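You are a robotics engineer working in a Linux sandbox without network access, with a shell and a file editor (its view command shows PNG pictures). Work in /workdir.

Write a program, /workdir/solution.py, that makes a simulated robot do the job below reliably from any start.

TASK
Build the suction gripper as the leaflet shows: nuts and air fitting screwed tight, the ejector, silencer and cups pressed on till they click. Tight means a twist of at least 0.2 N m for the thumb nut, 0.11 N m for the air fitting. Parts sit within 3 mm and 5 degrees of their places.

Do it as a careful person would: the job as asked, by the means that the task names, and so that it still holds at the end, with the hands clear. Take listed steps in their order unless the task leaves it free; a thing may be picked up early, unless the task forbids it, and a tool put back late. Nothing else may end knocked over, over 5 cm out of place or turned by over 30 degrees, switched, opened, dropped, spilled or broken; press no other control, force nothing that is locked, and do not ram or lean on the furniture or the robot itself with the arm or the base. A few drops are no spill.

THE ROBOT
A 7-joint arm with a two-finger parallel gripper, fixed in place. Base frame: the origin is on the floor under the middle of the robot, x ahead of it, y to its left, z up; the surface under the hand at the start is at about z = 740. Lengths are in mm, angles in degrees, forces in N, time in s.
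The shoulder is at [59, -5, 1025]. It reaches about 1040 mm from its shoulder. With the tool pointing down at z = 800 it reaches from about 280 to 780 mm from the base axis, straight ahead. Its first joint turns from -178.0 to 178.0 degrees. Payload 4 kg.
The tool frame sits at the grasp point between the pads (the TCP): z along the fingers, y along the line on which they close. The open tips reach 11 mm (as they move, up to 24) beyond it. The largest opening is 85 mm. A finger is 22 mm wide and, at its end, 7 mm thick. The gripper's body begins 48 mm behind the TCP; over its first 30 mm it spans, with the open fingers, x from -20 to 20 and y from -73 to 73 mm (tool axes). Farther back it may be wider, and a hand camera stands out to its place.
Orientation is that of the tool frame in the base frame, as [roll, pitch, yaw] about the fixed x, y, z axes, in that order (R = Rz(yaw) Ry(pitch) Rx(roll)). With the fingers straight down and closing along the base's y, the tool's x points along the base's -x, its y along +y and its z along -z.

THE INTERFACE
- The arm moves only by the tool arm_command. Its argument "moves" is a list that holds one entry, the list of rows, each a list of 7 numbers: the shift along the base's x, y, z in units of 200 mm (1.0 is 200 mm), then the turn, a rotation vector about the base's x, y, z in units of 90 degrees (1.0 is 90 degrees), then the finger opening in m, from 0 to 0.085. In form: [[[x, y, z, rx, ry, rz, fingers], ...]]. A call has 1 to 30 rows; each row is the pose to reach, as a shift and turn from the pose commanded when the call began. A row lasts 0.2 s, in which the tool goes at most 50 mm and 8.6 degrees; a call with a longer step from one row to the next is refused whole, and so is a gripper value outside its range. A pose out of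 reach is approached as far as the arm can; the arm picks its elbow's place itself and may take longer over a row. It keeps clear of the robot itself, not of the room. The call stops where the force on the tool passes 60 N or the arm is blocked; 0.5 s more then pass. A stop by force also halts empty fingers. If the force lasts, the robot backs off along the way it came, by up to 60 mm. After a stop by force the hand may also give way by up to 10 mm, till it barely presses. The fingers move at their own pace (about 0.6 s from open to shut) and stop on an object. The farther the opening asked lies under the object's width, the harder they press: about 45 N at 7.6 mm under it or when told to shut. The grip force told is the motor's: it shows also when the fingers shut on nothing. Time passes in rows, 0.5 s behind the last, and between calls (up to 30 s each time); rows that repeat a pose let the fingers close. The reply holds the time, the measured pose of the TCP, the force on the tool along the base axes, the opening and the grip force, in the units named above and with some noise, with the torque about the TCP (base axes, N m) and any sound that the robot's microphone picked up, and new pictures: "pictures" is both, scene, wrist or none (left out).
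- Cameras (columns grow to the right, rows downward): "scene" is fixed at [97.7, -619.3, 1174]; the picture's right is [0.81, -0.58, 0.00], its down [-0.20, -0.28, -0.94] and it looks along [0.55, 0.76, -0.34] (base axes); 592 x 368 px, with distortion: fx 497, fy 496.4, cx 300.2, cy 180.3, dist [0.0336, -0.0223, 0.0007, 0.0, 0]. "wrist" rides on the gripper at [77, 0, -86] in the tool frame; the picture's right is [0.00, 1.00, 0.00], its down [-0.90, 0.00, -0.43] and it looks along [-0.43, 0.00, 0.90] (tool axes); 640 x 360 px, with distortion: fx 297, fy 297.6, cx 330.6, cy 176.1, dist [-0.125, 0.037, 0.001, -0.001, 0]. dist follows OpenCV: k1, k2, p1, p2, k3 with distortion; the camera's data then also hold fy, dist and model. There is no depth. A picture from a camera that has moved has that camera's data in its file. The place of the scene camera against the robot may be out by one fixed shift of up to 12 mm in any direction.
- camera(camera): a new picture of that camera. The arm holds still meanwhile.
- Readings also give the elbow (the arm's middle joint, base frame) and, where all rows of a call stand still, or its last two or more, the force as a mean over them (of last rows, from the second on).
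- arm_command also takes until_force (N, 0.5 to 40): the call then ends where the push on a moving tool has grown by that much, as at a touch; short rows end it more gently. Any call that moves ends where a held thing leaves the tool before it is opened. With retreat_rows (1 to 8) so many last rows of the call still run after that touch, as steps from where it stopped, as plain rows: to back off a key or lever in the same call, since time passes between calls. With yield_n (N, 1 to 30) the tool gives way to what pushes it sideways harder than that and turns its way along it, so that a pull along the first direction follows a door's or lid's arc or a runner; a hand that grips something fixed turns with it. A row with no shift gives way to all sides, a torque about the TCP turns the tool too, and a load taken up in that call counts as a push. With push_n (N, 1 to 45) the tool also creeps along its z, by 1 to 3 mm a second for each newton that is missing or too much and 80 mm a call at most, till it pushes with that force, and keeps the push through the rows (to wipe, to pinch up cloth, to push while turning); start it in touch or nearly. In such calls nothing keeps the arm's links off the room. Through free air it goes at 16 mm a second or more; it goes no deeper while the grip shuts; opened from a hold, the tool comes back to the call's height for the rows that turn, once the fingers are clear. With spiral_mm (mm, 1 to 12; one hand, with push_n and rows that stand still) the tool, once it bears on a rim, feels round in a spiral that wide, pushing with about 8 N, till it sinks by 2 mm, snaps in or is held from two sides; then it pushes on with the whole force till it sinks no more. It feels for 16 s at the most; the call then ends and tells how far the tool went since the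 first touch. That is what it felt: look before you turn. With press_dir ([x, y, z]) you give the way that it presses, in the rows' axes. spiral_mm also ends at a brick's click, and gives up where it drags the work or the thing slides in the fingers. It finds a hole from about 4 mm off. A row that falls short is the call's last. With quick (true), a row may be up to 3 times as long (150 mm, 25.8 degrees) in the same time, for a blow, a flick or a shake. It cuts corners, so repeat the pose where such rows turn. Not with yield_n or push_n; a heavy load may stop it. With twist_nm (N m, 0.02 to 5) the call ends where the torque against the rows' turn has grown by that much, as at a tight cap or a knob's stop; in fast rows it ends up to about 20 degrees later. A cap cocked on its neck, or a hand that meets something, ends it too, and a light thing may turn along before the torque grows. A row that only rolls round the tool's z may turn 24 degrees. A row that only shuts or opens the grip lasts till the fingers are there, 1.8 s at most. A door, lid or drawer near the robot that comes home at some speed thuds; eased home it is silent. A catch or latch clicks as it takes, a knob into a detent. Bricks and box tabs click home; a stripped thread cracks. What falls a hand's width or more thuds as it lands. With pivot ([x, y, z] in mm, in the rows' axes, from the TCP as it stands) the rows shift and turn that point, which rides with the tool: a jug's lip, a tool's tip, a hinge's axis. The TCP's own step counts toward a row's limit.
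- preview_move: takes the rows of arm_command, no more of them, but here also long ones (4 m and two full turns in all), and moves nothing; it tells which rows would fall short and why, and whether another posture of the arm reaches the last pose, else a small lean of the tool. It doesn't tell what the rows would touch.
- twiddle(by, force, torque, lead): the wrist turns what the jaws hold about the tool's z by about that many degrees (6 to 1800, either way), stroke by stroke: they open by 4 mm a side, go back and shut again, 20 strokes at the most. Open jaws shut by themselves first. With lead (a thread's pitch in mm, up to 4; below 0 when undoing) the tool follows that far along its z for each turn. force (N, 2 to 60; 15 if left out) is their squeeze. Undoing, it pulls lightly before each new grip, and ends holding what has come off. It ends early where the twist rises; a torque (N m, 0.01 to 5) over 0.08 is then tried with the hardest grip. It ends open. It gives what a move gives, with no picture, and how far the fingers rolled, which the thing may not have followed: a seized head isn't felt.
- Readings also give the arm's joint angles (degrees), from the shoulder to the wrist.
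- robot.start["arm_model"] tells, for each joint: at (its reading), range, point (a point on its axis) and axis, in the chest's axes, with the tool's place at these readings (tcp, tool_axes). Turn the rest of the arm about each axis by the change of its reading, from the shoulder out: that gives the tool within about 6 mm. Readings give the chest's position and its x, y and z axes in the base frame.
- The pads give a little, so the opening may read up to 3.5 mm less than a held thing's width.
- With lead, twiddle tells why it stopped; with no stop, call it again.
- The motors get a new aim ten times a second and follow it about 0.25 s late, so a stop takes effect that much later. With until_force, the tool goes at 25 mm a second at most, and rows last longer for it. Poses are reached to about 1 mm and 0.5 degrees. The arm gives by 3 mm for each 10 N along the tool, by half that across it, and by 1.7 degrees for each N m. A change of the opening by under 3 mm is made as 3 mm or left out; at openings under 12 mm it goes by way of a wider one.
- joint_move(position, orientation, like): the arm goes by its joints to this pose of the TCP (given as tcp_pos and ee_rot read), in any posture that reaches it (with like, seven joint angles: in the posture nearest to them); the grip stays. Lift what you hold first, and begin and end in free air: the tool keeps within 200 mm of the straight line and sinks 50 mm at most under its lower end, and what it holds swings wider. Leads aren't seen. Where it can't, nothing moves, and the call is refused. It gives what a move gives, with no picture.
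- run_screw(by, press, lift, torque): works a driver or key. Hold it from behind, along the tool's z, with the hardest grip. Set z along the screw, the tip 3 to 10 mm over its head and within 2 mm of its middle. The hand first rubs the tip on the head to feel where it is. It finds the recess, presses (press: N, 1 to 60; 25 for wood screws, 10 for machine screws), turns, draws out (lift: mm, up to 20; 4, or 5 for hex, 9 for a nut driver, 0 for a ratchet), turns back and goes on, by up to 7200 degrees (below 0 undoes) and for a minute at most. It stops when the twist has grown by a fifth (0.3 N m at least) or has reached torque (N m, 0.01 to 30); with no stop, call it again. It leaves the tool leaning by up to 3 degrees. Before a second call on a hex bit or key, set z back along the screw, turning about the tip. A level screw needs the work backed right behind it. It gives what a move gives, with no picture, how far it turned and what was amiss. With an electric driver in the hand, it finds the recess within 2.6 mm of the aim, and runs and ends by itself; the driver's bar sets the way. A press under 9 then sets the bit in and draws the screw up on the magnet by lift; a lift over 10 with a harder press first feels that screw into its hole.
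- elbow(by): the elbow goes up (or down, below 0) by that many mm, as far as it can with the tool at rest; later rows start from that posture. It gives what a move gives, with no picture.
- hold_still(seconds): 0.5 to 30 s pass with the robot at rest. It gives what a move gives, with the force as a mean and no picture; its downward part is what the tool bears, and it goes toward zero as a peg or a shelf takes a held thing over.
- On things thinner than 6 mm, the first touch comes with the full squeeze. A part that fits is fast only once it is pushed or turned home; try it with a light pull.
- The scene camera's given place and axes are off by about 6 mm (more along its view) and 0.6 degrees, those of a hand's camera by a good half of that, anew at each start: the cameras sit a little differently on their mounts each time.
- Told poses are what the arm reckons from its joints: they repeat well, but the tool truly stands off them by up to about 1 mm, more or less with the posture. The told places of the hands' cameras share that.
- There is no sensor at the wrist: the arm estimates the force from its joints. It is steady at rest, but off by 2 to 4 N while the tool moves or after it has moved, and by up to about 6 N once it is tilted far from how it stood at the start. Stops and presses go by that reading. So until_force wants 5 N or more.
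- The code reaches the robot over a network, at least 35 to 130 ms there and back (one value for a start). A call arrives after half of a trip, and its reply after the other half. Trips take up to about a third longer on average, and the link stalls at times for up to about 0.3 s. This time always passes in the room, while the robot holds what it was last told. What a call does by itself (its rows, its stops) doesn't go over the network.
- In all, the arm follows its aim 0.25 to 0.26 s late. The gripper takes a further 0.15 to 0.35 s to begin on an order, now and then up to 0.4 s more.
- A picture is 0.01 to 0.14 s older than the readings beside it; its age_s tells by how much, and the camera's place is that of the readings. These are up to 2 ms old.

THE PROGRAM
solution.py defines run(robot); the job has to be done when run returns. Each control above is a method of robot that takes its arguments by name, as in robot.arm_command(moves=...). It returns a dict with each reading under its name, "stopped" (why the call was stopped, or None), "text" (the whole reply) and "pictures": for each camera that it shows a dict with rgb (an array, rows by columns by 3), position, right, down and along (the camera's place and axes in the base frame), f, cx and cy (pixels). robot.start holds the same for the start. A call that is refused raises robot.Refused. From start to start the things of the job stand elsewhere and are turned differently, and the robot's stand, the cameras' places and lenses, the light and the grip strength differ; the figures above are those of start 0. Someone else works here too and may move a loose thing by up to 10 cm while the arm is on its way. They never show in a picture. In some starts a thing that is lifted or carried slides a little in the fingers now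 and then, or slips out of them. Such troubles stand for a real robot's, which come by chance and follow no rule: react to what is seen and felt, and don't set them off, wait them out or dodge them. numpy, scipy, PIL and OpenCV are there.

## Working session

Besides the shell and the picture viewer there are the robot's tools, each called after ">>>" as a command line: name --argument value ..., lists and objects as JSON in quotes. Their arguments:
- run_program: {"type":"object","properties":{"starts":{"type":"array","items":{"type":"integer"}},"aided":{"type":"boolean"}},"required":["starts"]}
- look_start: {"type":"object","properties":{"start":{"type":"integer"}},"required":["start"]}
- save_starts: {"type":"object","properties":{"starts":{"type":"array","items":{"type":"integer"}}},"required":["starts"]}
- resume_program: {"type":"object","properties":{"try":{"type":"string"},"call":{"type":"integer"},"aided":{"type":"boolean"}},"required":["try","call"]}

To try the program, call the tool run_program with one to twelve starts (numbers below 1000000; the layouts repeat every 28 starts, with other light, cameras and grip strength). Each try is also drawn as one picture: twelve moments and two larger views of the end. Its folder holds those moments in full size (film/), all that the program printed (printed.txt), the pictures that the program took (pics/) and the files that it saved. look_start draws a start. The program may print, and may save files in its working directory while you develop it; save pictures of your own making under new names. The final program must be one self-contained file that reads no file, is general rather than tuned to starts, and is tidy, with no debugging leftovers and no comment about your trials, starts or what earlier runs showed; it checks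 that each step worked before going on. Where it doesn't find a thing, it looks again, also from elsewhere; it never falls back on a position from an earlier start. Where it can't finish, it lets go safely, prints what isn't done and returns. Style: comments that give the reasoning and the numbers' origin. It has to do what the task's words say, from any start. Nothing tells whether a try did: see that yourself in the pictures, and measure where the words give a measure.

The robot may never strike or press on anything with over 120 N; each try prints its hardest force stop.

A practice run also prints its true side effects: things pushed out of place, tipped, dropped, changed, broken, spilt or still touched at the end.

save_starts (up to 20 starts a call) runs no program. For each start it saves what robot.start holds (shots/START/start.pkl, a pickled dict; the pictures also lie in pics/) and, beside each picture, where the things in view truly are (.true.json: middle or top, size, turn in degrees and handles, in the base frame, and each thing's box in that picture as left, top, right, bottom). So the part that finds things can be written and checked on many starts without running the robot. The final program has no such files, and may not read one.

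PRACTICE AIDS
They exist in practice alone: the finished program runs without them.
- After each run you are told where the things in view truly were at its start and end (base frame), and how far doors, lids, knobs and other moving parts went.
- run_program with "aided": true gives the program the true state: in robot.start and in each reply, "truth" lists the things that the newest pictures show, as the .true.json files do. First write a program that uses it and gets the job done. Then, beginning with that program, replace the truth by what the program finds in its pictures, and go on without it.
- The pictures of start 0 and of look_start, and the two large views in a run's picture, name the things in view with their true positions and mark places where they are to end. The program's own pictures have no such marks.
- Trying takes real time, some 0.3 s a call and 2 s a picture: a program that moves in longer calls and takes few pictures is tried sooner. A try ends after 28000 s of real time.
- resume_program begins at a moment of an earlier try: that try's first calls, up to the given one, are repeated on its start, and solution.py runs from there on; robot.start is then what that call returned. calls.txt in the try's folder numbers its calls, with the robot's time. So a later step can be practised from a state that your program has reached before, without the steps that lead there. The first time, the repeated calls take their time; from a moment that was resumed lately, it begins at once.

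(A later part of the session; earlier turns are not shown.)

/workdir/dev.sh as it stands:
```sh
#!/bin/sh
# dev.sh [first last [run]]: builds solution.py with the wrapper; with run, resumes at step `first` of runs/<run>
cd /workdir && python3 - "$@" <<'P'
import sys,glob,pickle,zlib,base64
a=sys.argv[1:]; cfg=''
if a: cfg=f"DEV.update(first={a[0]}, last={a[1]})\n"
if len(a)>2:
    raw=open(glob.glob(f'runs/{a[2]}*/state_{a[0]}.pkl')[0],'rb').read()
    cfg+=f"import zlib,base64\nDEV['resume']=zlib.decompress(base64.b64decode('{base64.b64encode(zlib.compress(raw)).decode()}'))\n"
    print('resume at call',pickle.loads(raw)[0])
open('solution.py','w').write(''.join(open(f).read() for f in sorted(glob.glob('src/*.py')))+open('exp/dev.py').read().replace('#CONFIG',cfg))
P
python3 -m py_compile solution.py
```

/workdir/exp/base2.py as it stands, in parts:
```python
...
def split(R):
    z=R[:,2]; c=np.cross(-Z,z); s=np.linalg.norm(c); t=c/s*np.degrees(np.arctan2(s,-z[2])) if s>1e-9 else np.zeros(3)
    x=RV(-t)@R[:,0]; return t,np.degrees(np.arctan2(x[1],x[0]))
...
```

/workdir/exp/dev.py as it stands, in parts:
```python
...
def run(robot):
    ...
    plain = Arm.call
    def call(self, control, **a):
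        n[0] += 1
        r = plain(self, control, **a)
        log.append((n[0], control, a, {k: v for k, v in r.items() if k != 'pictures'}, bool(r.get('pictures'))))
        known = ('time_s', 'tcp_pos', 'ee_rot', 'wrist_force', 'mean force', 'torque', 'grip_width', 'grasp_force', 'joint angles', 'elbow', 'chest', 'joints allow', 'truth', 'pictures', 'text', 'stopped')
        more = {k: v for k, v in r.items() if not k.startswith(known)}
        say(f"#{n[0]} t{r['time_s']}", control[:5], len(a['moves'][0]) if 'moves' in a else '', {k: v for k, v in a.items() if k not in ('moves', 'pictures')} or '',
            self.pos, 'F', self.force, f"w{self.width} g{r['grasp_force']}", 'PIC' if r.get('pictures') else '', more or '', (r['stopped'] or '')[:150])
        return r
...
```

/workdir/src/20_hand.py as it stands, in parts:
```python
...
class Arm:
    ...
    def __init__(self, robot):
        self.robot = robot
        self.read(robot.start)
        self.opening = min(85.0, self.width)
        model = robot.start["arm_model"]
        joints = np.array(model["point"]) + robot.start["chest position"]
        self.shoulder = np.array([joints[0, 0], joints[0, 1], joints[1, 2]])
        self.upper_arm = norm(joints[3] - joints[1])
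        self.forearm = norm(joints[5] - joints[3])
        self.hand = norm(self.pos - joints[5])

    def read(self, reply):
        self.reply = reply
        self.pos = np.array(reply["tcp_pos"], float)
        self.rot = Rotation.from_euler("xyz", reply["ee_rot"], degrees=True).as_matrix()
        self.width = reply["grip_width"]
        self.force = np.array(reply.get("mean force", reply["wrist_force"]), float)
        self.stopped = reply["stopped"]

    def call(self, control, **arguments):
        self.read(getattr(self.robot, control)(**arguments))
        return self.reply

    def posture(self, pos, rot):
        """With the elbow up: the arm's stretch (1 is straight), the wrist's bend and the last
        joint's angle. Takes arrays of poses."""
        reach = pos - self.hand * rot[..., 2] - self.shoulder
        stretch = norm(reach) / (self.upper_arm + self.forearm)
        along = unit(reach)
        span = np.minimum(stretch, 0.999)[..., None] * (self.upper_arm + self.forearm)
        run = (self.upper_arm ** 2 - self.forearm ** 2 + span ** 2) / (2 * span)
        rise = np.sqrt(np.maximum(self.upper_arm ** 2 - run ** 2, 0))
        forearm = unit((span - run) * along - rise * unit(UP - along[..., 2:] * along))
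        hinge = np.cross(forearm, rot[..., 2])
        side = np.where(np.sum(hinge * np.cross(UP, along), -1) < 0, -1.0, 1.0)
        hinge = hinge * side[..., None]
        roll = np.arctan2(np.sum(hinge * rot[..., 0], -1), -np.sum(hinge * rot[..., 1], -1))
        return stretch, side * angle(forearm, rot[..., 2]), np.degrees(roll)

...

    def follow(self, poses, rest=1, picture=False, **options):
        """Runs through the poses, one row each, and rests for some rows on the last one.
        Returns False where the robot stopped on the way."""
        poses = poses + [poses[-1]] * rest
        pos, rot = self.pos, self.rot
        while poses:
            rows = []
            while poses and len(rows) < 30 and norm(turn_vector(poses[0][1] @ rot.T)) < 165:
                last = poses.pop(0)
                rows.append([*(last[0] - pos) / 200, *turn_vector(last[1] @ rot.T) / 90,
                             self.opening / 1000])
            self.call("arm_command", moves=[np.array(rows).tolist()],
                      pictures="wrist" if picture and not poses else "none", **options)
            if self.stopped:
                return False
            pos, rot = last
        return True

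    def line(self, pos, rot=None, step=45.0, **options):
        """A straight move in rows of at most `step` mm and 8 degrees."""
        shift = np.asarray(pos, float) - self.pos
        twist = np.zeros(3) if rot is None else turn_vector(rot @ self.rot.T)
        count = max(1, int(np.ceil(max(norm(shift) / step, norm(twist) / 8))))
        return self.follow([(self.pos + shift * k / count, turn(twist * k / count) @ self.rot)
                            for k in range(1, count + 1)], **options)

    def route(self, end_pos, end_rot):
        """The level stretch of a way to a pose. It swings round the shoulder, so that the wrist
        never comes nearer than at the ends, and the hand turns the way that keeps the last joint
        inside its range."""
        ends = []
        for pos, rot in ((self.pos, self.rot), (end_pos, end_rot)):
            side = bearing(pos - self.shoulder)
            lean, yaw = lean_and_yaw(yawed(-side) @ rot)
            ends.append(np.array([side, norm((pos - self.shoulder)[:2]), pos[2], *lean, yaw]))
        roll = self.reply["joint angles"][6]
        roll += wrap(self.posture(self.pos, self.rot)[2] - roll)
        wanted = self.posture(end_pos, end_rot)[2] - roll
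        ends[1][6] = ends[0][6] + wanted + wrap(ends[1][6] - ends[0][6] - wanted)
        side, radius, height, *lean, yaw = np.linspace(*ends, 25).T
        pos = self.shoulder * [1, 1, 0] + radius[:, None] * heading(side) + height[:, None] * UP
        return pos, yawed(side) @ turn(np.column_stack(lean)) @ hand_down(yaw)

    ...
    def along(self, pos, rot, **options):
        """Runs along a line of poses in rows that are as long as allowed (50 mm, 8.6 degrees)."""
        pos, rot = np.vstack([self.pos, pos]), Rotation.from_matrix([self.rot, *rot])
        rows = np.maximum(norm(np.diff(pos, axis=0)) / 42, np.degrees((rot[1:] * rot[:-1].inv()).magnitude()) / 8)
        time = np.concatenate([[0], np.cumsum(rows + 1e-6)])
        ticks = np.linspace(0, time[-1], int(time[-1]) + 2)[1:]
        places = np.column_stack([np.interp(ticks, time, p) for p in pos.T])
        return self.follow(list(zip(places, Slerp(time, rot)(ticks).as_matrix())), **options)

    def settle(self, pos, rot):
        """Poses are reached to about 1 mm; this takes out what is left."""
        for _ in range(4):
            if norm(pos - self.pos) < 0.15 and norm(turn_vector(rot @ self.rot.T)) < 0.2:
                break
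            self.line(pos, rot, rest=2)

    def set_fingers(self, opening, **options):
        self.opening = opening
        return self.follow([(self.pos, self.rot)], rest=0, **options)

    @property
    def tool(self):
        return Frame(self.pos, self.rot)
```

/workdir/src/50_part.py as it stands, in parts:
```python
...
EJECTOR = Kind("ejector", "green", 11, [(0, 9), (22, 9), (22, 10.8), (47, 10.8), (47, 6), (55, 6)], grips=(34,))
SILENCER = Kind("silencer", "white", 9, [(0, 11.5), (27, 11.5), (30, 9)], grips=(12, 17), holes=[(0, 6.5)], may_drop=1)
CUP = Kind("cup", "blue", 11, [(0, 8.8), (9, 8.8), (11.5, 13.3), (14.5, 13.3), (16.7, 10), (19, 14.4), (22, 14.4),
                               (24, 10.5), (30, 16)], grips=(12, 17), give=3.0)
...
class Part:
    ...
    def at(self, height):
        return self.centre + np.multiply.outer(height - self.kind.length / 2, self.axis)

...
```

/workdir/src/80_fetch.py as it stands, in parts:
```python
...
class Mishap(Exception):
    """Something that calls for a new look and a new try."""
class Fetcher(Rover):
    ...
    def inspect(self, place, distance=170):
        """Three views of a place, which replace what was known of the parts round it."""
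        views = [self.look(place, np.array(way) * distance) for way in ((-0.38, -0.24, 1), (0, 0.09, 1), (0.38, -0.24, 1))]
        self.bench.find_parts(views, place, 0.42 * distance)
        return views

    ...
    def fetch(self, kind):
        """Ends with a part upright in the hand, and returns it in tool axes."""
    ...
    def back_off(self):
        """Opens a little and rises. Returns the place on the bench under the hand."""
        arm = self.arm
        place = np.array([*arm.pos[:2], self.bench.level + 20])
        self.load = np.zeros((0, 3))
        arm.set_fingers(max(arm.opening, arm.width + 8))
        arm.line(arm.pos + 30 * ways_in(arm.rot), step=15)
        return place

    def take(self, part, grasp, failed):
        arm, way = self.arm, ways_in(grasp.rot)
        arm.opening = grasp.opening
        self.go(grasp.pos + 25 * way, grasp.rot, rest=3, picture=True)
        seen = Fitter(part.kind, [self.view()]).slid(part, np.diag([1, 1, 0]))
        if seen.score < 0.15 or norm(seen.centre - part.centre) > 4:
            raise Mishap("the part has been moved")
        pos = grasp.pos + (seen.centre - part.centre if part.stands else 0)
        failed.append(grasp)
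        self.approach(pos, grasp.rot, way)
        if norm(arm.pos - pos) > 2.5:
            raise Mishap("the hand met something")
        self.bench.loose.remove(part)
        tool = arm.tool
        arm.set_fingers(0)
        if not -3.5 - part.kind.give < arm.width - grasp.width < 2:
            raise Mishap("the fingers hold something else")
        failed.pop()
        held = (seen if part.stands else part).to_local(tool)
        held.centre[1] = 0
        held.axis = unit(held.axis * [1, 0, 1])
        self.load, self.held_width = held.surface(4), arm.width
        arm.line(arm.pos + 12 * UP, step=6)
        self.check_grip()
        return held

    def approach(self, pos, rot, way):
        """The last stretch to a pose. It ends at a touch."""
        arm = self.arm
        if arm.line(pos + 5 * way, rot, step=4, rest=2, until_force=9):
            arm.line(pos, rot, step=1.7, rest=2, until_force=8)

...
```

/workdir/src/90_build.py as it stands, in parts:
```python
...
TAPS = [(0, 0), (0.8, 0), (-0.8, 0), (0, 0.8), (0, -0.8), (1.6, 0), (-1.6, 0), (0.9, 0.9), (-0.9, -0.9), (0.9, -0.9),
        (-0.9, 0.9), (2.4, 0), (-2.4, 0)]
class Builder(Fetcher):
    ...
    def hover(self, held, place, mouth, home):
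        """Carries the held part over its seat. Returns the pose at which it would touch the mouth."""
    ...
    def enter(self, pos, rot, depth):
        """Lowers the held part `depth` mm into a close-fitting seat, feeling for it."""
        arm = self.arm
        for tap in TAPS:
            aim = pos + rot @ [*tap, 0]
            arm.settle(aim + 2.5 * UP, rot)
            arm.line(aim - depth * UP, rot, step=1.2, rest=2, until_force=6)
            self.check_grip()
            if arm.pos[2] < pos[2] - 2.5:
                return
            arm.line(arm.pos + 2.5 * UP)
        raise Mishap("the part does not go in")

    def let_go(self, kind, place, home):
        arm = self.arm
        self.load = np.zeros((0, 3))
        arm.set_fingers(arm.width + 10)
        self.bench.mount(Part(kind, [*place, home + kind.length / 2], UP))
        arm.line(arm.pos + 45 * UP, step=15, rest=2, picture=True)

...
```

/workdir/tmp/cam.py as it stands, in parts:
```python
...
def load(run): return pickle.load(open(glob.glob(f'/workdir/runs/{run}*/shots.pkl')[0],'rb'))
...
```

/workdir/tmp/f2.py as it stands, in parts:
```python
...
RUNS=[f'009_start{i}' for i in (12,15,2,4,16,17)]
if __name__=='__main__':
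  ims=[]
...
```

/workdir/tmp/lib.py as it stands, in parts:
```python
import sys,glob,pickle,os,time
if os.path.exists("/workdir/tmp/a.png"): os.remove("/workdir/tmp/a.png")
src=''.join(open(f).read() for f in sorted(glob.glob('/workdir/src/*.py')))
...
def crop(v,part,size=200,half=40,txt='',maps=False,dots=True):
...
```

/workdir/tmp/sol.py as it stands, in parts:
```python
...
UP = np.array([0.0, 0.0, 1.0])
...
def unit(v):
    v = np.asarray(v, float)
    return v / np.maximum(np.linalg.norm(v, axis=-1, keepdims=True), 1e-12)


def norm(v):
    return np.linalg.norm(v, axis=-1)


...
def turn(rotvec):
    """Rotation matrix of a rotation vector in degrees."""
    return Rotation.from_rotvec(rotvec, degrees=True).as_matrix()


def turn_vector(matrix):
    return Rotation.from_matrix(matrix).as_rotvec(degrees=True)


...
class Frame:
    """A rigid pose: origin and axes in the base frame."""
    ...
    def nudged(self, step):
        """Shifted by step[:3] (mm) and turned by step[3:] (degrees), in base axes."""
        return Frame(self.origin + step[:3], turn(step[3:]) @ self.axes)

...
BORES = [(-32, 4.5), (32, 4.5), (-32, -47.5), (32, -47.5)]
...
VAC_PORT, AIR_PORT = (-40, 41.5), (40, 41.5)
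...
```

```bash
cd /workdir; L=runs/010_start0/log.txt; grep -E "twidd|until_force': 35|sound" $L | cut -c1-260; echo; awk '/=== STEP 13 /,0' $L | awk '/> hover/,0' | grep -E "until_force|slab|slid|===|take|hover|!!" | sed 's/stopped in row \([0-9]*\): the force on the tool changed.*/STOP\1/; s/arm_c//; s/until_force/uf/' | cut -c1-150 | head -48; python3 - <<'E'
import pickle
log=pickle.load(open('runs/010_start0/log.pkl','rb'))
print(log[209][3]['text']); 
for n,c,a,r,p in log:
    if 'click' in r['text'] or 'sound' in r['text']: print(n,[l for l in r['text'].split('\n') if 'click' in l or 'sound' in l])
E
```

```text
#210 t551.1 twidd  {'by': 1800, 'torque': 0.3, 'lead': 1.25} [632.6 108.5 828.3] F [-0.6 -0.4 -0. ] w41.6 g0.0  {'fingers rolled': 820.0, 'strokes': 6} 
#211 t623.3 twidd  {'by': 1800, 'torque': 0.3, 'lead': 1.25} [632.3 108.8 824.3] F [-0.4  1.1  0. ] w41.6 g0.1  {'fingers rolled': 900.0, 'strokes': 6} 
#212 t674.7 twidd  {'by': 1800, 'torque': 0.3, 'lead': 1.25} [632.7 108.7 821.8] F [-0.   1.1  0.4] w41.6 g0.1  {'fingers rolled': 450.0, 'strokes': 5} the twist at the wrist rose to the torque asked for
#228 t768.5 twidd  {'by': 1800, 'torque': 0.3, 'lead': 1.25} [631.7 -47.  829.9] F [ 0.5 -0.5 -0.1] w41.2 g0.1  {'fingers rolled': 860.0, 'strokes': 6} 
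#229 t840.2 twidd  {'by': 1800, 'torque': 0.3, 'lead': 1.25} [632.1 -47.5 826.2] F [ 0.4 -0.3  0.4] w41.2 g0.0  {'fingers rolled': 890.0, 'strokes': 6} 
#230 t891.9 twidd  {'by': 1800, 'torque': 0.3, 'lead': 1.25} [632.2 -47.5 824.4] F [1.  0.8 0.1] w41.2 g0.0  {'fingers rolled': 424.0, 'strokes': 5} the twist at the wrist rose to the torque asked for
#270 t1037.1 twidd  {'by': 1800, 'torque': 0.17, 'lead': 1.0} [695.2  -9.5 825. ] F [ 0.2 -0.2 -1.4] w32.0 g0.0  {'fingers rolled': 850.0, 'strokes': 6} 
#271 t1073.4 twidd  {'by': 1800, 'torque': 0.17, 'lead': 1.0} [695.1  -9.7 824.5] F [-1.   0.8 -0.6] w32.4 g0.0  {'fingers rolled': 219.0, 'strokes': 4} the twist at the wrist rose to the torque asked for
#311 t1154.2 arm_c 22 {'until_force': 35} [695.3  70.6 829.6] F [-10.    0.8  28.3] w22.0 g44.6   

> hover <ejector [ 0.1  0.  30.7] ax[   0    0 -100] s0.33> (-40,41.50) 0 -22
 slab [95.  63.1] 1 [653.3  30.2 788. ] yaw-90.04 tilt0.0 share0.68
 < slid <ejector [697.   69.7 821. ] ax[ -1   0 100] s0.40>
< hover ([694.6  70.3 846.2],.)
 #298 t1132.0  23 {'uf': 6} [693.9  70.6 844.1] F [-0.6  0.9  1.1] w22.0 g44.8   STOP8
 #304 t1140.1  23 {'uf': 6} [694.8  70.5 844.7] F [-0.7  0.6  0.4] w22.0 g45.1   STOP8
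 #310 t1149.2  23 {'uf': 6} [693.5  70.9 839.1] F [0.  0.2 1.8] w22.0 g44.9   STOP12
#311 t1154.2  22 {'uf': 35} [695.3  70.6 829.6] F [-10.    0.8  28.3] w22.0 g44.6   
=== STEP 14 press silencer (-40,41.50) 33 25
 > take <silencer [ 557.4 -179.1  765. ] ax[  0   0 100] s0.33> <G0 [ 557.4 -179.1  786. ] lean0 yaw-120 w23/36 c0.0 d0.0> ()
  < slid <silencer [ 557.4 -179.   765. ] ax[  0   0 100] s0.19>
  #318 t1173.5  7 {'uf': 9} [ 557.6 -179.1  790.9] F [0.6 1.9 0.2] w36.4 g0.2   
  #319 t1175.1  5 {'uf': 8} [ 557.4 -178.8  786.3] F [-0.   1.3 -0.4] w36.4 g0.1   
  !! take Mishap('the fingers hold something else')
 > take <silencer [ 524.8 -233.8  765. ] ax[  0   0 100] s0.35> <G0 [ 524.8 -233.8  786. ] lean0 yaw-75 w23/36 c0.0 d0.0> (<G0 [ 557.4 -179.1  786. ] 
  < slid <silencer [ 524.6 -233.4  765. ] ax[  0   0 100] s0.18>
  #333 t1210.3  8 {'uf': 9} [ 524.6 -233.2  790.6] F [0.9 1.9 1.1] w35.6 g0.1   
  #334 t1212.0  5 {'uf': 8} [ 524.7 -233.3  786.7] F [0.4 2.2 1.2] w35.6 g0.0   
 < take <silencer [ 0.2  0.  21.7] ax[   0    0 -100] s0.18>
> hover <silencer [ 0.2  0.  21.7] ax[   0    0 -100] s0.18> (-40,41.50) 33 25
 slab [95.  63.1] 1 [653.3  30.4 788. ] yaw-90.07 tilt0.0 share0.70
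 < slid <silencer [695.   70.7 841.9] ax[ -1   0 100] s0.14>
< hover ([694.6  70.4 857.7],.)
 #342 t1225.2  11 {'uf': 6} [694.9  70.7 857.1] F [0.5 0.7 0.1] w22.4 g44.9   STOP7
 #348 t1233.2  11 {'uf': 6} [696.1  70.6 857.5] F [0.4 0.9 0.5] w22.4 g44.8   STOP7
 #354 t1241.1  11 {'uf': 6} [694.4  71.  858. ] F [-0.8  1.4  0.4] w22.4 g44.8   STOP7
 #360 t1249.0  11 {'uf': 6} [694.8  69.9 857.7] F [0.3 1.5 1.3] w22.4 g44.6   STOP7
 #366 t1257.0  11 {'uf': 6} [695.6  71.1 858.2] F [0.5 1.4 1.9] w22.4 g44.5   STOP7
 #372 t1264.8  11 {'uf': 6} [696.8  70.2 858.7] F [-0.1  2.2  1.1] w22.4 g45.0   STOP6
 #378 t1272.9  11 {'uf': 6} [693.8  70.7 857.5] F [-0.4  1.7  0.4] w22.4 g44.0   STOP8
 #384 t1281.0  11 {'uf': 6} [695.7  69.7 858. ] F [-0.4  1.7  0.6] w22.4 g45.0   STOP7
 #390 t1289.0  11 {'uf': 6} [694.5  71.5 857.9] F [-0.1 -0.2  0.9] w22.4 g44.7   STOP7
 #396 t1297.0  11 {'uf': 6} [695.9  70.9 857.9] F [0.8 1.  0.6] w22.4 g45.2   STOP7
 #402 t1305.2  12 {'uf': 6} [694.1  70.5 857.8] F [0.4 0.  0.2] w22.4 g44.2   STOP8
 #408 t1313.1  12 {'uf': 6} [697.6  70.1 858.6] F [-0.6  1.3  0.3] w22.4 g44.6   STOP6
 #414 t1321.0  11 {'uf': 6} [692.8  71.  858.5] F [0.6 1.4 0.7] w22.4 g44.5   STOP6
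 !! enter Mishap('the part does not go in')
time_s: 551.1
tcp_pos: [632.6, 108.5, 828.3]
ee_rot: [179.6, 0.3, -174.6]
wrist_force: [-0.7, -0.4, -0.1]
mean force: [-0.58, -0.41, -0.04]
torque: [-0.03, -0.06, 0.22]
grip_width: 41.6
grasp_force: 0.0
joint angles: [31.3, 53.4, 42.3, 74.8, -37.0, 65.3, -160.1]
elbow: [353.9, 170.9, 1271.9]
chest position: [0.1, 0.0, 1024.7]
chest axes: [[1.0, 0.0, 0.0], [0.0, 1.0, 0.0], [0.0, 0.0, 1.0]]
fingers rolled: 820.0
strokes: 6
```

View /workdir/runs/010_start0/film.png

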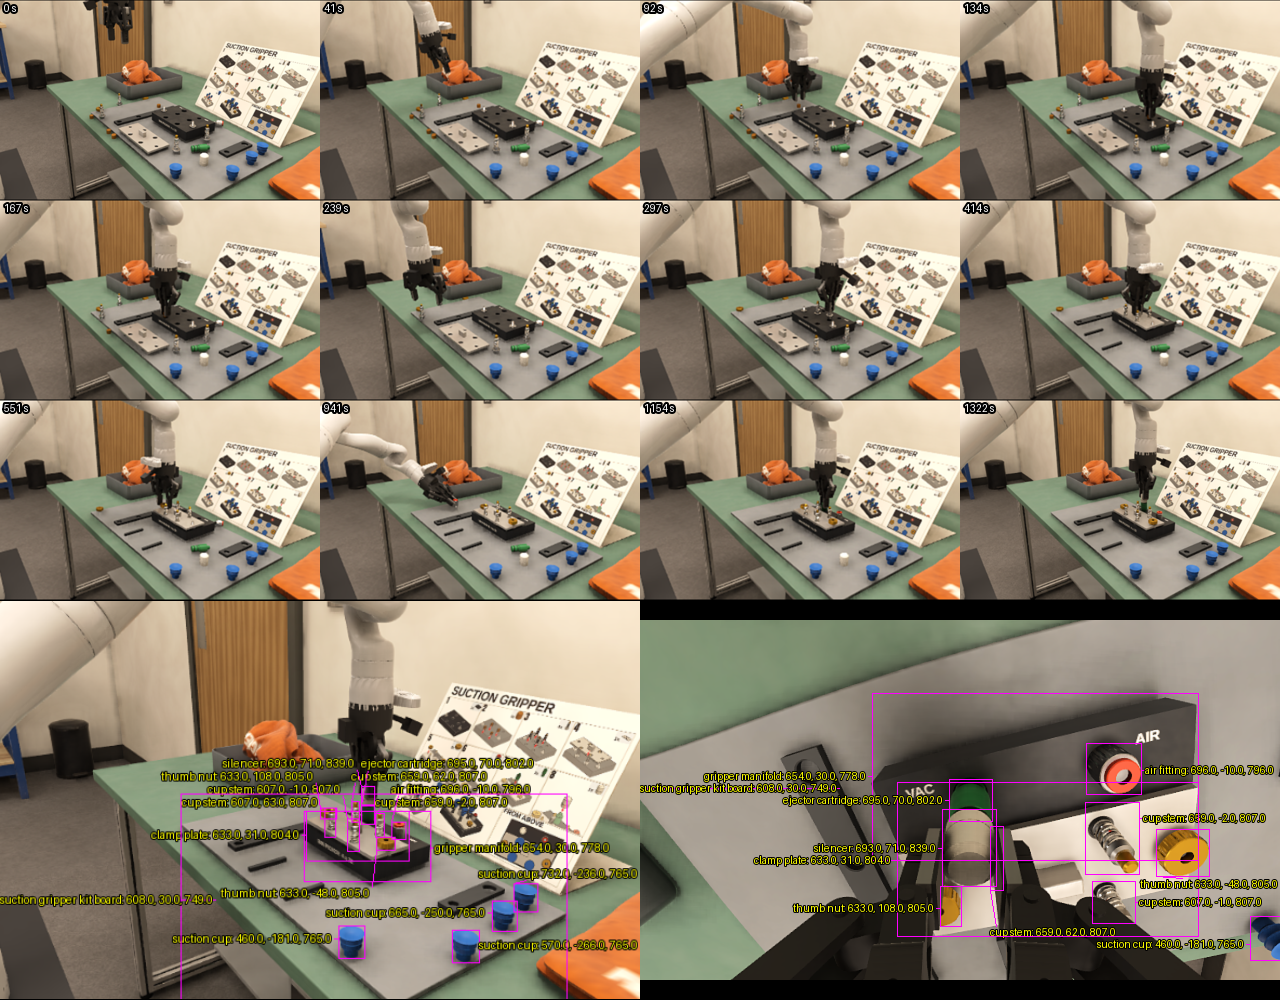

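```bash
cd /workdir; L=runs/010_start14/log.txt; grep -E "twidd" $L | cut -c1-200 | sed 's/the twist at the wrist rose/ROSE/'; awk '/=== STEP 13 /,/=== STEP 14/' $L | awk '/> hover/,0' | grep -E "until_force|slid|hover" | sed 's/stopped in row \([0-9]*\): the force on the tool changed.*/STOP\1/; s/arm_c//; s/until_force/uf/' | cut -c1-150; cat > tmp/h1.py <<'E'
from lib import *
log=pickle.load(open('/workdir/runs/010_start0/log.pkl','rb'))
aim=None; E=[]
for n,c,a,r,p in log:
    m=np.array(r['tcp_pos'])
    if c!='arm_command' or r['stopped'] or aim is None: aim=m.copy(); seg=n; continue
    sh=np.array(a['moves'][0][-1][:3])*200; aim=aim+sh
    if 24<n<62 or 305<n<314: print(n,sh.round(1),(m-aim).round(1),r['joint angles'][:2],np.round(r['ee_rot'],1),r['wrist_force'],r['torque'] if n>300 else '')
E
cd tmp; python3 h1.py
```

```text
#253 t646.3 twidd  {'by': 1800, 'torque': 0.3, 'lead': 1.25} [582.7 257.8 832.7] F [ 1.1 -1.   0.2] w41.2 g0.1  {'fingers rolled': 870.0, 'strokes': 6} 
#254 t718.3 twidd  {'by': 1800, 'torque': 0.3, 'lead': 1.25} [582.6 258.1 830.2] F [-0.2 -0.2 -0. ] w41.2 g0.1  {'fingers rolled': 900.0, 'strokes': 6} 
#255 t780.5 twidd  {'by': 1800, 'torque': 0.3, 'lead': 1.25} [582.5 258.5 829.6] F [-0.4 -1.  -0.4] w41.2 g0.1  {'fingers rolled': 552.0, 'strokes': 6} ROSE to the torque asked 
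#283 t901.7 twidd  {'by': 1800, 'torque': 0.3, 'lead': 1.25} [582.4 102.1 830.5] F [-0.9 -1.6 -0.1] w42.0 g0.1  {'fingers rolled': 850.0, 'strokes': 6} 
#284 t973.6 twidd  {'by': 1800, 'torque': 0.3, 'lead': 1.25} [581.9 102.5 828.9] F [ 1.6 -1.  -0.1] w41.6 g0.1  {'fingers rolled': 900.0, 'strokes': 6} 
#285 t1024.4 twidd  {'by': 1800, 'torque': 0.3, 'lead': 1.25} [582.2 102.1 827.4] F [ 0.7 -1.7  0.3] w42.0 g0.0  {'fingers rolled': 424.0, 'strokes': 5} ROSE to the torque asked
#319 t1158.7 twidd  {'by': 1800, 'torque': 0.17, 'lead': 1.0} [644.1 139.4 825.4] F [ 0.  -0.5 -0. ] w32.4 g0.0  {'fingers rolled': 850.0, 'strokes': 6} 
#320 t1195.2 twidd  {'by': 1800, 'torque': 0.17, 'lead': 1.0} [644.3 139.4 824. ] F [ 0.9 -1.3  0.9] w32.4 g0.0  {'fingers rolled': 219.0, 'strokes': 4} ROSE to the torque asked
> hover <ejector [-0.4  0.  30.9] ax[   1    0 -100] s0.32> (-40,41.50) 0 -22
 < slid <ejector [647.1 219.5 821.4] ax[  1   0 100] s0.47>
< hover ([645.4 219.  846.4],.)
 #347 t1256.2  23 {'uf': 6} [645.2 219.9 839.1] F [-0.4 -1.1  1.8] w22.0 g37.3   STOP14
#348 t1261.2  22 {'uf': 35} [646.8 219.2 827.8] F [-7.3 -0.8 26.8] w22.0 g36.8   
25 [ 73.9 -42.7 -27.6] [ 0.3 -0.2 -0.3] [23.9, 63.0] [-179.9   -0.1  -90. ] [-0.6, -0.5, 0.6] 
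26 [ -0.2   0.6 -20. ] [-0.2 -0.1  0.1] [24.0, 64.2] [-179.9   -0.1  -90. ] [0.3, 0.4, 1.2] 
27 [ 0.5 -0.1 -5.3] [ 0.3 -0.9 -0.1] [23.5, 64.6] [179.9   0.6 -90. ] [0.0, 0.5, -0.6] 
28 [0. 0. 0.] [ 0.3 -0.8  0.1] [23.5, 64.6] [179.9   0.6 -90. ] [-0.1, 0.6, -0.3] 
29 [ 0.  0. 12.] [ 0.6 -0.3 -0.5] [23.5, 63.9] [179.9   0.6 -90. ] [-0.9, 0.3, -1.7] 
30 [ -35.2 -166.6   32.4] [ 0.2 -0.6  0.2] [11.6, 51.2] [180.   0. -90.] [-0.3, 1.0, 0.3] 
31 [ 0.3  0.5 -4.2] [ 0.1 -0.   0.4] [11.7, 51.6] [180.    0.  -89.9] [-0.6, 0.4, 0.9] 
32 [ 0.1 -0.6 -0.1] [0.  0.5 0.4] [11.7, 51.6] [180.   0. -90.] [-0.7, 0.5, 0.9] 
33 [ 0.1 -0.5 -0. ] [ 0.2 -0.5  0.1] [11.6, 51.6] [180.   0. -90.] [-1.0, 1.5, 0.8] 
34 [-0.2  1.   0.3] [ 0.  -0.  -0.2] [11.7, 51.6] [180.   0. -90.] [-0.9, 0.5, 1.2] 
35 [ 0.2 -0.5 -6.7] [-0.2  0.2  0. ] [11.7, 52.0] [180.    0.  -89.9] [0.2, 0.3, 2.2] 
36 [0. 0. 0.] [-0.2  0.2  0.1] [11.7, 52.0] [180.   0. -90.] [-0.3, -0.2, 2.5] 
37 [ 0.  0. 45.] [-0.1 -0.1 -0.2] [11.8, 48.9] [180.   0. -90.] [0.7, -0.8, -1.0] 
38 [-261.9  -30.5  -35.1] [-0.   0.2 -0.3] [-10.5, 23.1] [-179.8  -10.4   16.2] [1.2, 0.3, 1.2] 
39 [ 33.7  76.9 -14.8] [ 0.2 -0.1 -0.2] [9.0, 28.3] [179.9 -10.   16.1] [0.1, -0.5, 1.2] 
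40 [-70.3  47.1  14.6] [ 0.  -0.8  0.2] [25.3, 22.0] [179.9 -10.   16.6] [1.7, -0.7, 0.2] 
41 [ 71.  -46.7 -28.5] [-0.1 -0.3 -0. ] [9.3, 33.7] [-179.8    0.    -0.1] [0.3, 0.5, 0.6] 
42 [  0.3  -0.5 -19.8] [0.2 0.  0.7] [10.4, 36.3] [179.9   0.3  -0.1] [0.0, -0.2, 1.1] 
43 [-0.3 -0.3 -5.7] [ 0.6 -0.4  0.4] [10.8, 36.8] [-180.    -0.4   -0.1] [-0.1, -0.3, 0.9] 
44 [0. 0. 0.] [ 0.6 -0.4  0.3] [10.8, 36.8] [-180.    -0.4   -0.1] [0.0, -0.2, 0.7] 
45 [ 0.  0. 12.] [ 0.3 -0.4  0.1] [10.4, 35.2] [-180.    -0.4   -0.1] [0.4, 0.3, -1.1] 
46 [ 228.1 -109.2   42.3] [ 0.  -0.6  0.4] [-4.8, 51.5] [179.9   0.2   0. ] [-0.6, -0.2, 0.3] 
47 [ 0.4  0.2 -3.8] [ 0.4 -0.2 -0.2] [-4.6, 51.9] [179.9   0.2   0. ] [0.2, -0.8, 1.3] 
48 [-0.4 -0.4  0.6] [ 0.2 -0.7  0.6] [-5.1, 51.5] [-179.7   -0.1    0. ] [0.5, -0.3, -0.4] 
49 [ 0.2  0.5 -0.8] [ 0.3 -0.3 -0.1] [-4.6, 51.9] [179.9   0.2   0. ] [-0.2, -0.3, 0.7] 
50 [-0.2 -0.5  0.7] [-0.1 -0.1 -0.5] [-4.7, 51.5] [180.   -0.2   0. ] [-0.2, -0.5, 0.2] 
51 [ 0.4 -0.2 -6.6] [-0.3 -0.6  0.2] [-4.8, 52.0] [180.   -0.2   0. ] [-0.2, -0.3, 1.6] 
52 [0. 0. 0.] [-0.3 -0.6  0.2] [-4.8, 52.0] [180.   -0.2   0. ] [0.0, -0.3, 2.0] 
53 [ 0.  0. 45.] [ 0.5 -0.6  0.3] [-4.8, 48.9] [180.   -0.2   0. ] [0.4, -1.0, -0.3] 
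54 [-231.3  217.6  -35.8] [-0.5 -0.5  0.4] [16.0, 30.4] [179.9 -10.1  39.2] [0.2, 0.0, 0.5] 
55 [11.6 91.7 17. ] [ 0.1 -0.4 -0.5] [27.6, 34.0] [179.9  -9.7  39.1] [0.6, -1.9, 0.1] 
56 [-92.6   8.4 -16.4] [-0.1 -1.1  0.1] [39.9, 29.6] [-179.9  -10.2   39. ] [1.8, 0.2, -0.1] 
57 [ 83.9 -15.6 -28.7] [ 0.3 -0.3 -0.3] [34.3, 41.0] [-179.7    0.1   -0.1] [-0.1, 0.2, 1.7] 
58 [ -0.3  -0.5 -19.6] [ 0.3 -0.6 -0.3] [35.3, 43.1] [179.6   0.   -0.1] [-0.1, -0.9, 2.0] 
59 [-0.   0.3 -5.1] [-0.1 -0.4  0. ] [34.9, 43.5] [-179.9    0.1    0. ] [0.1, -1.2, 0.4] 
60 [0. 0. 0.] [-0.2 -0.4  0. ] [34.9, 43.5] [-179.9    0.1    0. ] [0.2, -1.2, 0.6] 
61 [ 0.  0. 12.] [-0.  -0.4 -0.1] [34.8, 42.2] [-179.9    0.1    0. ] [-0.1, -0.6, -2.1] 
306 [-2.  -0.1  0.9] [ 0.1 -0.2  0.4] [7.4, 54.6] [179.9   0.1 -14.9] [0.6, 0.1, -0.8] [-0.01, 0.07, 0.09]
307 [0.9 0.3 0.2] [ 0.5 -0.5 -0.1] [7.4, 54.8] [179.9   0.1 -14.9] [-0.7, -0.5, -0.6] [0.05, -0.06, 0.05]
308 [-0.4  0.4  0.6] [ 1.  -0.1  0.2] [7.2, 54.5] [-179.6   -0.1  -15.4] [-0.2, -0.1, -1.1] [-0.13, 0.08, 0.01]
309 [-0.6 -0.4 -0.3] [ 0.1 -0.   0.4] [7.4, 54.6] [179.9   0.1 -14.9] [0.5, 0.1, -0.8] [-0.01, 0.14, 0.09]
311 [  1.1  -0.6 -28.9] [ 0.7  0.3 19.4] [7.4, 55.8] [180.   -0.4 -14.9] [-10.2, 0.9, 28.8] [-0.19, 0.26, 0.13]
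312 [0. 0. 0.] [ 0.3  0.4 19.6] [7.5, 55.5] [180.   -0.5 -14.9] [-0.5, 1.1, 1.1] [-0.14, 0.07, 0.19]
313 [ 0.  0. 45.] [-0.2 -0.6  0.1] [7.2, 54.2] [-179.8    0.   -14.9] [0.8, 1.7, -2.6] [-0.29, 0.16, 0.16]
```

```bash
cd /workdir; python3 - <<'E'
import pickle
log=pickle.load(open('runs/010_start0/log.pkl','rb'))
for n,c,a,r,p in log:
    if n in (311,312): print(r['text'][-700:] if n==311 else r['text'][:120]); print(r.keys())
    if n in (313,): print([(t['name'],t['centre'],t.get('size'),t.get('tilt')) for t in r['truth'] if t['name'][:3] in('eje','sil','air','thu','cla','suc')])
E
grep -n "#31[2-7]\|#33[0-5]" runs/010_start0/log.txt | cut -c1-120; grep -A3 "#366\|#365" runs/010_start14/log.txt | cut -c1-250 | head; cat > tmp/pv.py <<'E'
import sys,glob,cv2,numpy as np
# pv.py cols scale crop(x0,y0,x1,y1|-) run:call ...
cols,sc=int(sys.argv[1]),float(sys.argv[2]); ims=[]; run=None
for a in sys.argv[4:]:
    if ':' in a: run,a=a.split(':')
    im=cv2.imread(glob.glob(f'/workdir/runs/{run}/pics/{int(a):03d}_wrist.png')[0])
    if sys.argv[3]!='-': x0,y0,x1,y1=map(int,sys.argv[3].split(',')); im=im[y0:y1,x0:x1]
    im=cv2.resize(im,None,fx=sc,fy=sc,interpolation=cv2.INTER_AREA if sc<1 else cv2.INTER_CUBIC); cv2.putText(im,a,(2,14),0,.5,(0,255,255)); ims.append(im)
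while len(ims)%cols: ims.append(ims[0]*0)
cv2.imwrite('/workdir/tmp/a.png',np.vstack([np.hstack(ims[i:i+cols]) for i in range(0,len(ims),cols)]))
E
python3 tmp/pv.py 4 1.25 210,60,450,300 010_start0:313 317 332 337 30 010_start14:365 366 290
```

```text
time_s: 1154.2
tcp_pos: [695.3, 70.6, 829.6]
ee_rot: [180.0, -0.4, -14.9]
wrist_force: [-10.2, 0.9, 28.8]
mean force: [-9.97, 0.83, 28.34]
torque: [-0.19, 0.26, 0.13]
grip_width: 22.0
grasp_force: 44.6
joint angles: [7.4, 55.8, 2.8, 57.2, -2.4, 66.7, -19.8]
elbow: [405.9, 39.8, 1261.1]
joints allow a turn about the tool's z of: [180.0, -220.0]
chest position: [-0.9, -0.0, 1024.8]
chest axes: [[1.0, 0.0, 0.0009], [0.0, 1.0, 0.0001], [-0.0009, -0.0001, 1.0]]
dict_keys(['stopped', 'text', 'time_s', 'tcp_pos', 'ee_rot', 'wrist_force', 'mean force', 'torque', 'grip_width', 'grasp_force', 'joint angles', 'elbow', "joints allow a turn about the tool's z of", 'chest position', 'chest axes', 'truth'])
time_s: 1156.3
tcp_pos: [694.9, 70.7, 829.8]
ee_rot: [180.0, -0.5, -14.9]
wrist_force: [-0.5, 1.1, 1.1]
mean force: [-0.
dict_keys(['stopped', 'text', 'time_s', 'tcp_pos', 'ee_rot', 'wrist_force', 'mean force', 'torque', 'grip_width', 'grasp_force', 'joint angles', 'elbow', "joints allow a turn about the tool's z of", 'chest position', 'chest axes', 'truth'])
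[('clamp plate', [633.0, 31.0, 804.0], [184.0, 76.0, 24.0], 0), ('thumb nut', [633.0, 108.0, 805.0], [27.0, 27.0, 14.0], 0), ('thumb nut', [633.0, -48.0, 805.0], [27.0, 27.0, 14.0], 0), ('air fitting', [696.0, -10.0, 796.0], [22.0, 22.0, 32.0], 0), ('ejector cartridge', [696.0, 70.0, 800.0], [22.0, 22.0, 55.0], 0), ('silencer', [558.0, -180.0, 765.0], [23.0, 23.0, 30.0], 0), ('suction cup', [460.0, -181.0, 765.0], [32.0, 32.0, 30.0], 0)]
626: #312 t1156.3 arm_c 1  [694.9  70.7 829.8] F [-0.5  1.1  1.4] w32.0 g0.1   
627: #313 t1157.9 arm_c 5  [694.4  69.7 855.3] F [ 0.9  1.6 -2.4] w32.0 g0.0 PIC  
634:  #314 t1162.0 arm_c 12  [ 484.4 -220.8  841.1] F [ 0.8  0.6 -0.2] w85.2 g0.0 PIC  
635:  #315 t1163.9 arm_c 5  [ 557.2 -177.5  826.4] F [-0.7  0.8 -0.9] w85.2 g0.0 PIC  
636:  #316 t1165.7 arm_c 5  [ 527.7 -100.4  841.8] F [ 0.5  1.  -0.5] w85.2 g0.1 PIC  
641:  #317 t1171.4 arm_c 16  [ 557.2 -178.7  810.8] F [-0.2  1.9  0.2] w36.4 g0.0 PIC  
668:  #330 t1201.8 arm_c 5  [ 524.6 -232.   826.5] F [-0.6  1.3 -0.5] w85.2 g0.0 PIC  
669:  #331 t1203.6 arm_c 5  [ 504.4 -150.7  841.2] F [ 0.   0.5 -0.2] w85.2 g0.0 PIC  
674:  #332 t1208.0 arm_c 10  [ 525.2 -234.3  811. ] F [0.  3.1 0.9] w35.6 g0.1 PIC  
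676:  #333 t1210.3 arm_c 8 {'until_force': 9} [ 524.6 -233.2  790.6] F [0.9 1.9 1.1] w35.6 g0.1   
677:  #334 t1212.0 arm_c 5 {'until_force': 8} [ 524.7 -233.3  786.7] F [0.4 2.2 1.2] w35.6 g0.0   
678:  #335 t1213.2 arm_c 1  [ 524.8 -233.3  786.8] F [0.4 2.1 1.3] w22.4 g44.9   
  #365 t1298.9 arm_c 5  [461.8  81.8 838.5] F [ 0.3 -1.3 -0.2] w85.2 g0.0 PIC  
  found 1s <silencer [519.8  19.  761.7] ax[-25 -97   0] s0.39> | gone silencer
 < inspect (.,.,.)
 < plan_grasp <G1 [516.9   8.  778.2] lean40 yaw-104 w23/36 c13.1 d0.0>
--
  #366 t1304.7 arm_c 18  [517.    8.5 803.8] F [ 0.5 -1.7 -1. ] w36.4 g0.1 PIC  
  < slid <silencer [519.5  20.1 761.7] ax[-25 -97   0] s0.05>
  !! take Mishap('the part has been moved')
 > back_offTraceback (most recent call last):
  File "/workdir/tmp/pv.py", line 6, in <module>
    im=cv2.imread(glob.glob(f'/workdir/runs/{run}/pics/{int(a):03d}_wrist.png')[0])
                  ~~~~~~~~~~~~~~~~~~~~~~~~~~~~~~~~~~~~~~~~~~~~~~~~~~~~~~~~~~~~~^^^
IndexError: list index out of range
```

View /workdir/tmp/a.png

```text
The path /workdir/tmp/a.png does not exist. Please provide a valid path.
```

```bash
cd /workdir; ls runs/010_start0/pics | tail -4; ls runs/010_start0/pics | wc -l; grep -c PIC runs/010_start0/log.txt; tail -3 runs/010_start0/calls.txt; ls runs/010_start0/pics | grep wrist.png | cut -c1-3 | tr '\n' ' '; grep PIC runs/010_start0/log.txt | awk '{printf "%s ",$1}'
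```

```text
381_wrist.json
381_wrist.png
386_wrist.json
386_wrist.png
270
133
413 1319.0 s arm_command
414 1321.0 s arm_command
415 1322.3 s arm_command
000 002 004 005 007 008 014 015 017 018 019 021 022 023 025 026 027 029 030 032 033 034 041 050 051 053 054 055 061 070 071 072 074 075 081 089 090 092 093 094 105 106 107 108 114 122 123 125 126 127 133 141 142 143 144 146 151 159 160 162 163 164 170 177 178 180 181 182 187 195 196 197 198 205 213 214 215 216 217 220 222 223 224 233 235 236 237 242 255 256 257 258 259 264 276 277 278 279 280 289 290 291 292 302 303 304 305 310 319 320 321 322 323 333 334 335 336 341 362 363 364 365 366 372 373 374 375 376 377 378 379 380 381 386 #2 #3 #4 #5 #6 #10 #11 #12 #13 #14 #15 #16 #17 #18 #19 #20 #21 #22 #23 #24 #25 #30 #37 #38 #39 #40 #41 #46 #53 #54 #55 #56 #57 #62 #69 #70 #71 #72 #73 #82 #83 #84 #85 #90 #97 #98 #99 #100 #101 #106 #113 #114 #115 #116 #117 #122 #129 #130 #131 #132 #133 #138 #145 #146 #147 #148 #149 #154 #161 #162 #163 #164 #170 #177 #178 #179 #180 #181 #184 #185 #186 #187 #196 #197 #198 #199 #204 #213 #214 #215 #216 #217 #222 #231 #232 #233 #234 #235 #244 #245 #246 #247 #256 #257 #258 #259 #264 #272 #273 #274 #275 #276 #285 #286 #287 #288 #293 #313 #314 #315 #316 #317 #323 #324 #325 #326 #327 #328 #329 #330 #331 #332 #337 
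```

```bash
cd /workdir; cat > tmp/pv.py <<'E'
import sys,glob,cv2,numpy as np,pickle
# pv.py cols scale crop(x0,y0,x1,y1|-) run:call ...
def files(run):
    d=glob.glob(f'/workdir/runs/{run}')[0]; log=pickle.load(open(d+'/log.pkl','rb')); ns=[n for n,c,a,r,p in log if p]
    fs=sorted(glob.glob(d+'/pics/*_wrist.png'),key=lambda f:int(f.split('/')[-1].split('_')[0]))
    return dict(zip(ns,fs[len(fs)-len(ns):]))
if __name__=='__main__':
    cols,sc=int(sys.argv[1]),float(sys.argv[2]); ims=[]
    for a in sys.argv[4:]:
        if ':' in a: run,a=a.split(':'); F=files(run)
        im=cv2.imread(F[int(a)])
        if sys.argv[3]!='-': x0,y0,x1,y1=map(int,sys.argv[3].split(',')); im=im[y0:y1,x0:x1]
        im=cv2.resize(im,None,fx=sc,fy=sc,interpolation=cv2.INTER_AREA if sc<1 else cv2.INTER_CUBIC); cv2.putText(im,a,(2,14),0,.5,(0,255,255)); ims.append(im)
    while len(ims)%cols: ims.append(ims[0]*0)
    cv2.imwrite('/workdir/tmp/a.png',np.vstack([np.hstack(ims[i:i+cols]) for i in range(0,len(ims),cols)]))
E
python3 tmp/pv.py 4 1.25 210,60,450,300 010_start0:313 317 332 337 30 010_start14:365 366 290
```

```text
(no output)
```

View /workdir/tmp/a.png

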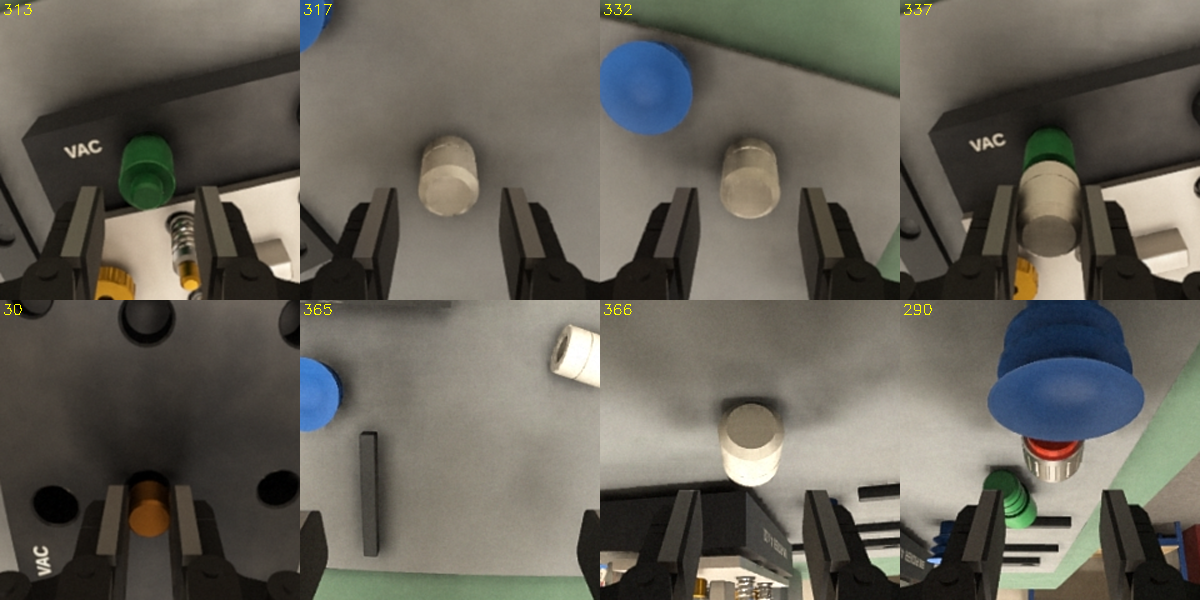

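```bash
cd /workdir; python3 - <<'E'
def sub(path,a,b,cnt=1):
    s=open(path).read(); assert a in s,(path,a); open(path,'w').write(s.replace(a,b,cnt))
p='/workdir/src/20_hand.py'
s=open(p).read()
i=s.index("    def call(self, control"); j=s.index("    def posture(")
s=s[:i]+'''    def call(self, control, **arguments):
        self.read(getattr(self.robot, control)(**arguments))
        self.aim = self.tool

'''+s[j:]
i=s.index("    def follow(self"); j=s.index("    def route(")
s=s[:i]+'''    def follow(self, poses, rest=1, picture=False, **options):
        """Runs through the poses, one row each, and rests for some rows on the last one.
        Returns False where the robot stopped on the way."""
        poses = poses + [poses[-1]] * rest
        while poses:
            aim, rows = self.aim, []
            while poses and len(rows) < 30 and norm(turn_vector(poses[0][1] @ aim.axes.T)) < 165:
                last = Frame(*poses.pop(0))
                rows.append([*(last.origin - aim.origin) / 200, *turn_vector(last.axes @ aim.axes.T) / 90,
                             self.opening / 1000])
            self.call("arm_command", moves=[np.array(rows).tolist()],
                      pictures="wrist" if picture and not poses else "none", **options)
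            if self.stopped:
                if "on the row's line" in self.stopped:
                    way = unit(last.origin - aim.origin)
                    self.keep_aim(Frame(aim.origin + way * (way @ (self.pos - aim.origin)), last.axes))
                return False
            self.keep_aim(last)
        return True

    def keep_aim(self, aim):
        """Rows count from the commanded pose, round which the tool scatters by 0.4 mm. Answering
        that scatter in full would double it, so only a quarter of each miss is taken over."""
        miss = np.concatenate([self.pos - aim.origin, turn_vector(self.rot @ aim.axes.T)])
        if norm(miss) < 2.5:
            self.aim = aim.nudged(miss / 4)

    def line(self, pos, rot=None, step=45.0, **options):
        """A straight move in rows of at most `step` mm and 8 degrees."""
        aim = self.aim
        shift = np.asarray(pos, float) - aim.origin
        twist = np.zeros(3) if rot is None else turn_vector(rot @ aim.axes.T)
        count = max(1, int(np.ceil(max(norm(shift) / step, norm(twist) / 8))))
        return self.follow([(aim.origin + shift * k / count, turn(twist * k / count) @ aim.axes)
                            for k in range(1, count + 1)], **options)

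    def shift(self, by, **options):
        return self.line(self.aim.origin + by, **options)

'''+s[j:]
i=s.index("    def settle(self"); j=s.index("    @property\n    def tool")
s=s[:i]+'''    def set_fingers(self, opening, **options):
        self.opening = opening
        return self.shift(0, rest=0, **options)

'''+s[j:]
s=s.replace("        self.read(robot.start)\n","        self.read(robot.start)\n        self.aim = self.tool\n")
s=s.replace("np.vstack([self.pos, pos]), Rotation.from_matrix([self.rot, *rot])","np.vstack([self.aim.origin, pos]), Rotation.from_matrix([self.aim.axes, *rot])")
open(p,'w').write(s)
import re
for p in ('/workdir/src/80_fetch.py','/workdir/src/90_build.py'):
    s=open(p).read()
    s=re.sub(r"arm\.line\(arm\.pos \+ ",r"arm.shift(",s); s=s.replace("arm.settle(","arm.line(")
    open(p,'w').write(s)
sub('/workdir/src/80_fetch.py','''        if seen.score < 0.15 or norm(seen.centre - part.centre) > 4:
            raise Mishap("the part has been moved")
''','''        if seen.score < 0.15 or norm(seen.centre - part.centre) > 3:
            seen = part
''')
sub('/workdir/exp/dev.py',"        r = plain(self, control, **a)\n","        plain(self, control, **a); r = self.reply\n")
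sub('/workdir/dev.sh',".replace('#CONFIG',cfg))",".replace('#CONFIG',cfg)+(open(os.environ['X']).read() if os.environ.get('X') else ''))")
sub('/workdir/dev.sh',"import sys,","import os,sys,")
E
cat > exp/x1.py <<'E'

def press(self, kind, place, mouth, home):
    arm = self.arm
    held = self.fetch(kind)
    pos, rot = self.hover(held, place, mouth, home)
    for tap in TAPS[:5]:
        arm.line(pos + rot @ [*tap, 0] + 4 * UP, rot)
        arm.line(pos + rot @ [*tap, 0] - (mouth - home) * UP, rot, step=1.2, rest=2, until_force=6)
        if arm.pos[2] < pos[2] - 3: break
    for f in (8, 14, 20, 26, 32, 38, 44):
        arm.shift(0, rest=12, push_n=f, picture=True)
        arm.aim = arm.tool
        if 'click' in arm.reply['text']: break
    arm.shift(0, rest=12, push_n=2, picture=True)
    self.let_go(kind, place, home)
    self.inspect(self.bench.manifold.at(place, 20))
Builder.press = press
Builder.steps = lambda self: [(self.take_stock,), (self.press, EJECTOR, VAC_PORT, 0, -22), (self.fit_stem, BORES[3]), (self.press, CUP, BORES[3], 48, 40), (self.press, SILENCER, VAC_PORT, 33, 25)]
E
X=exp/x1.py ./dev.sh; grep -n "settle" src/*.py
```

```text
(no output)
```

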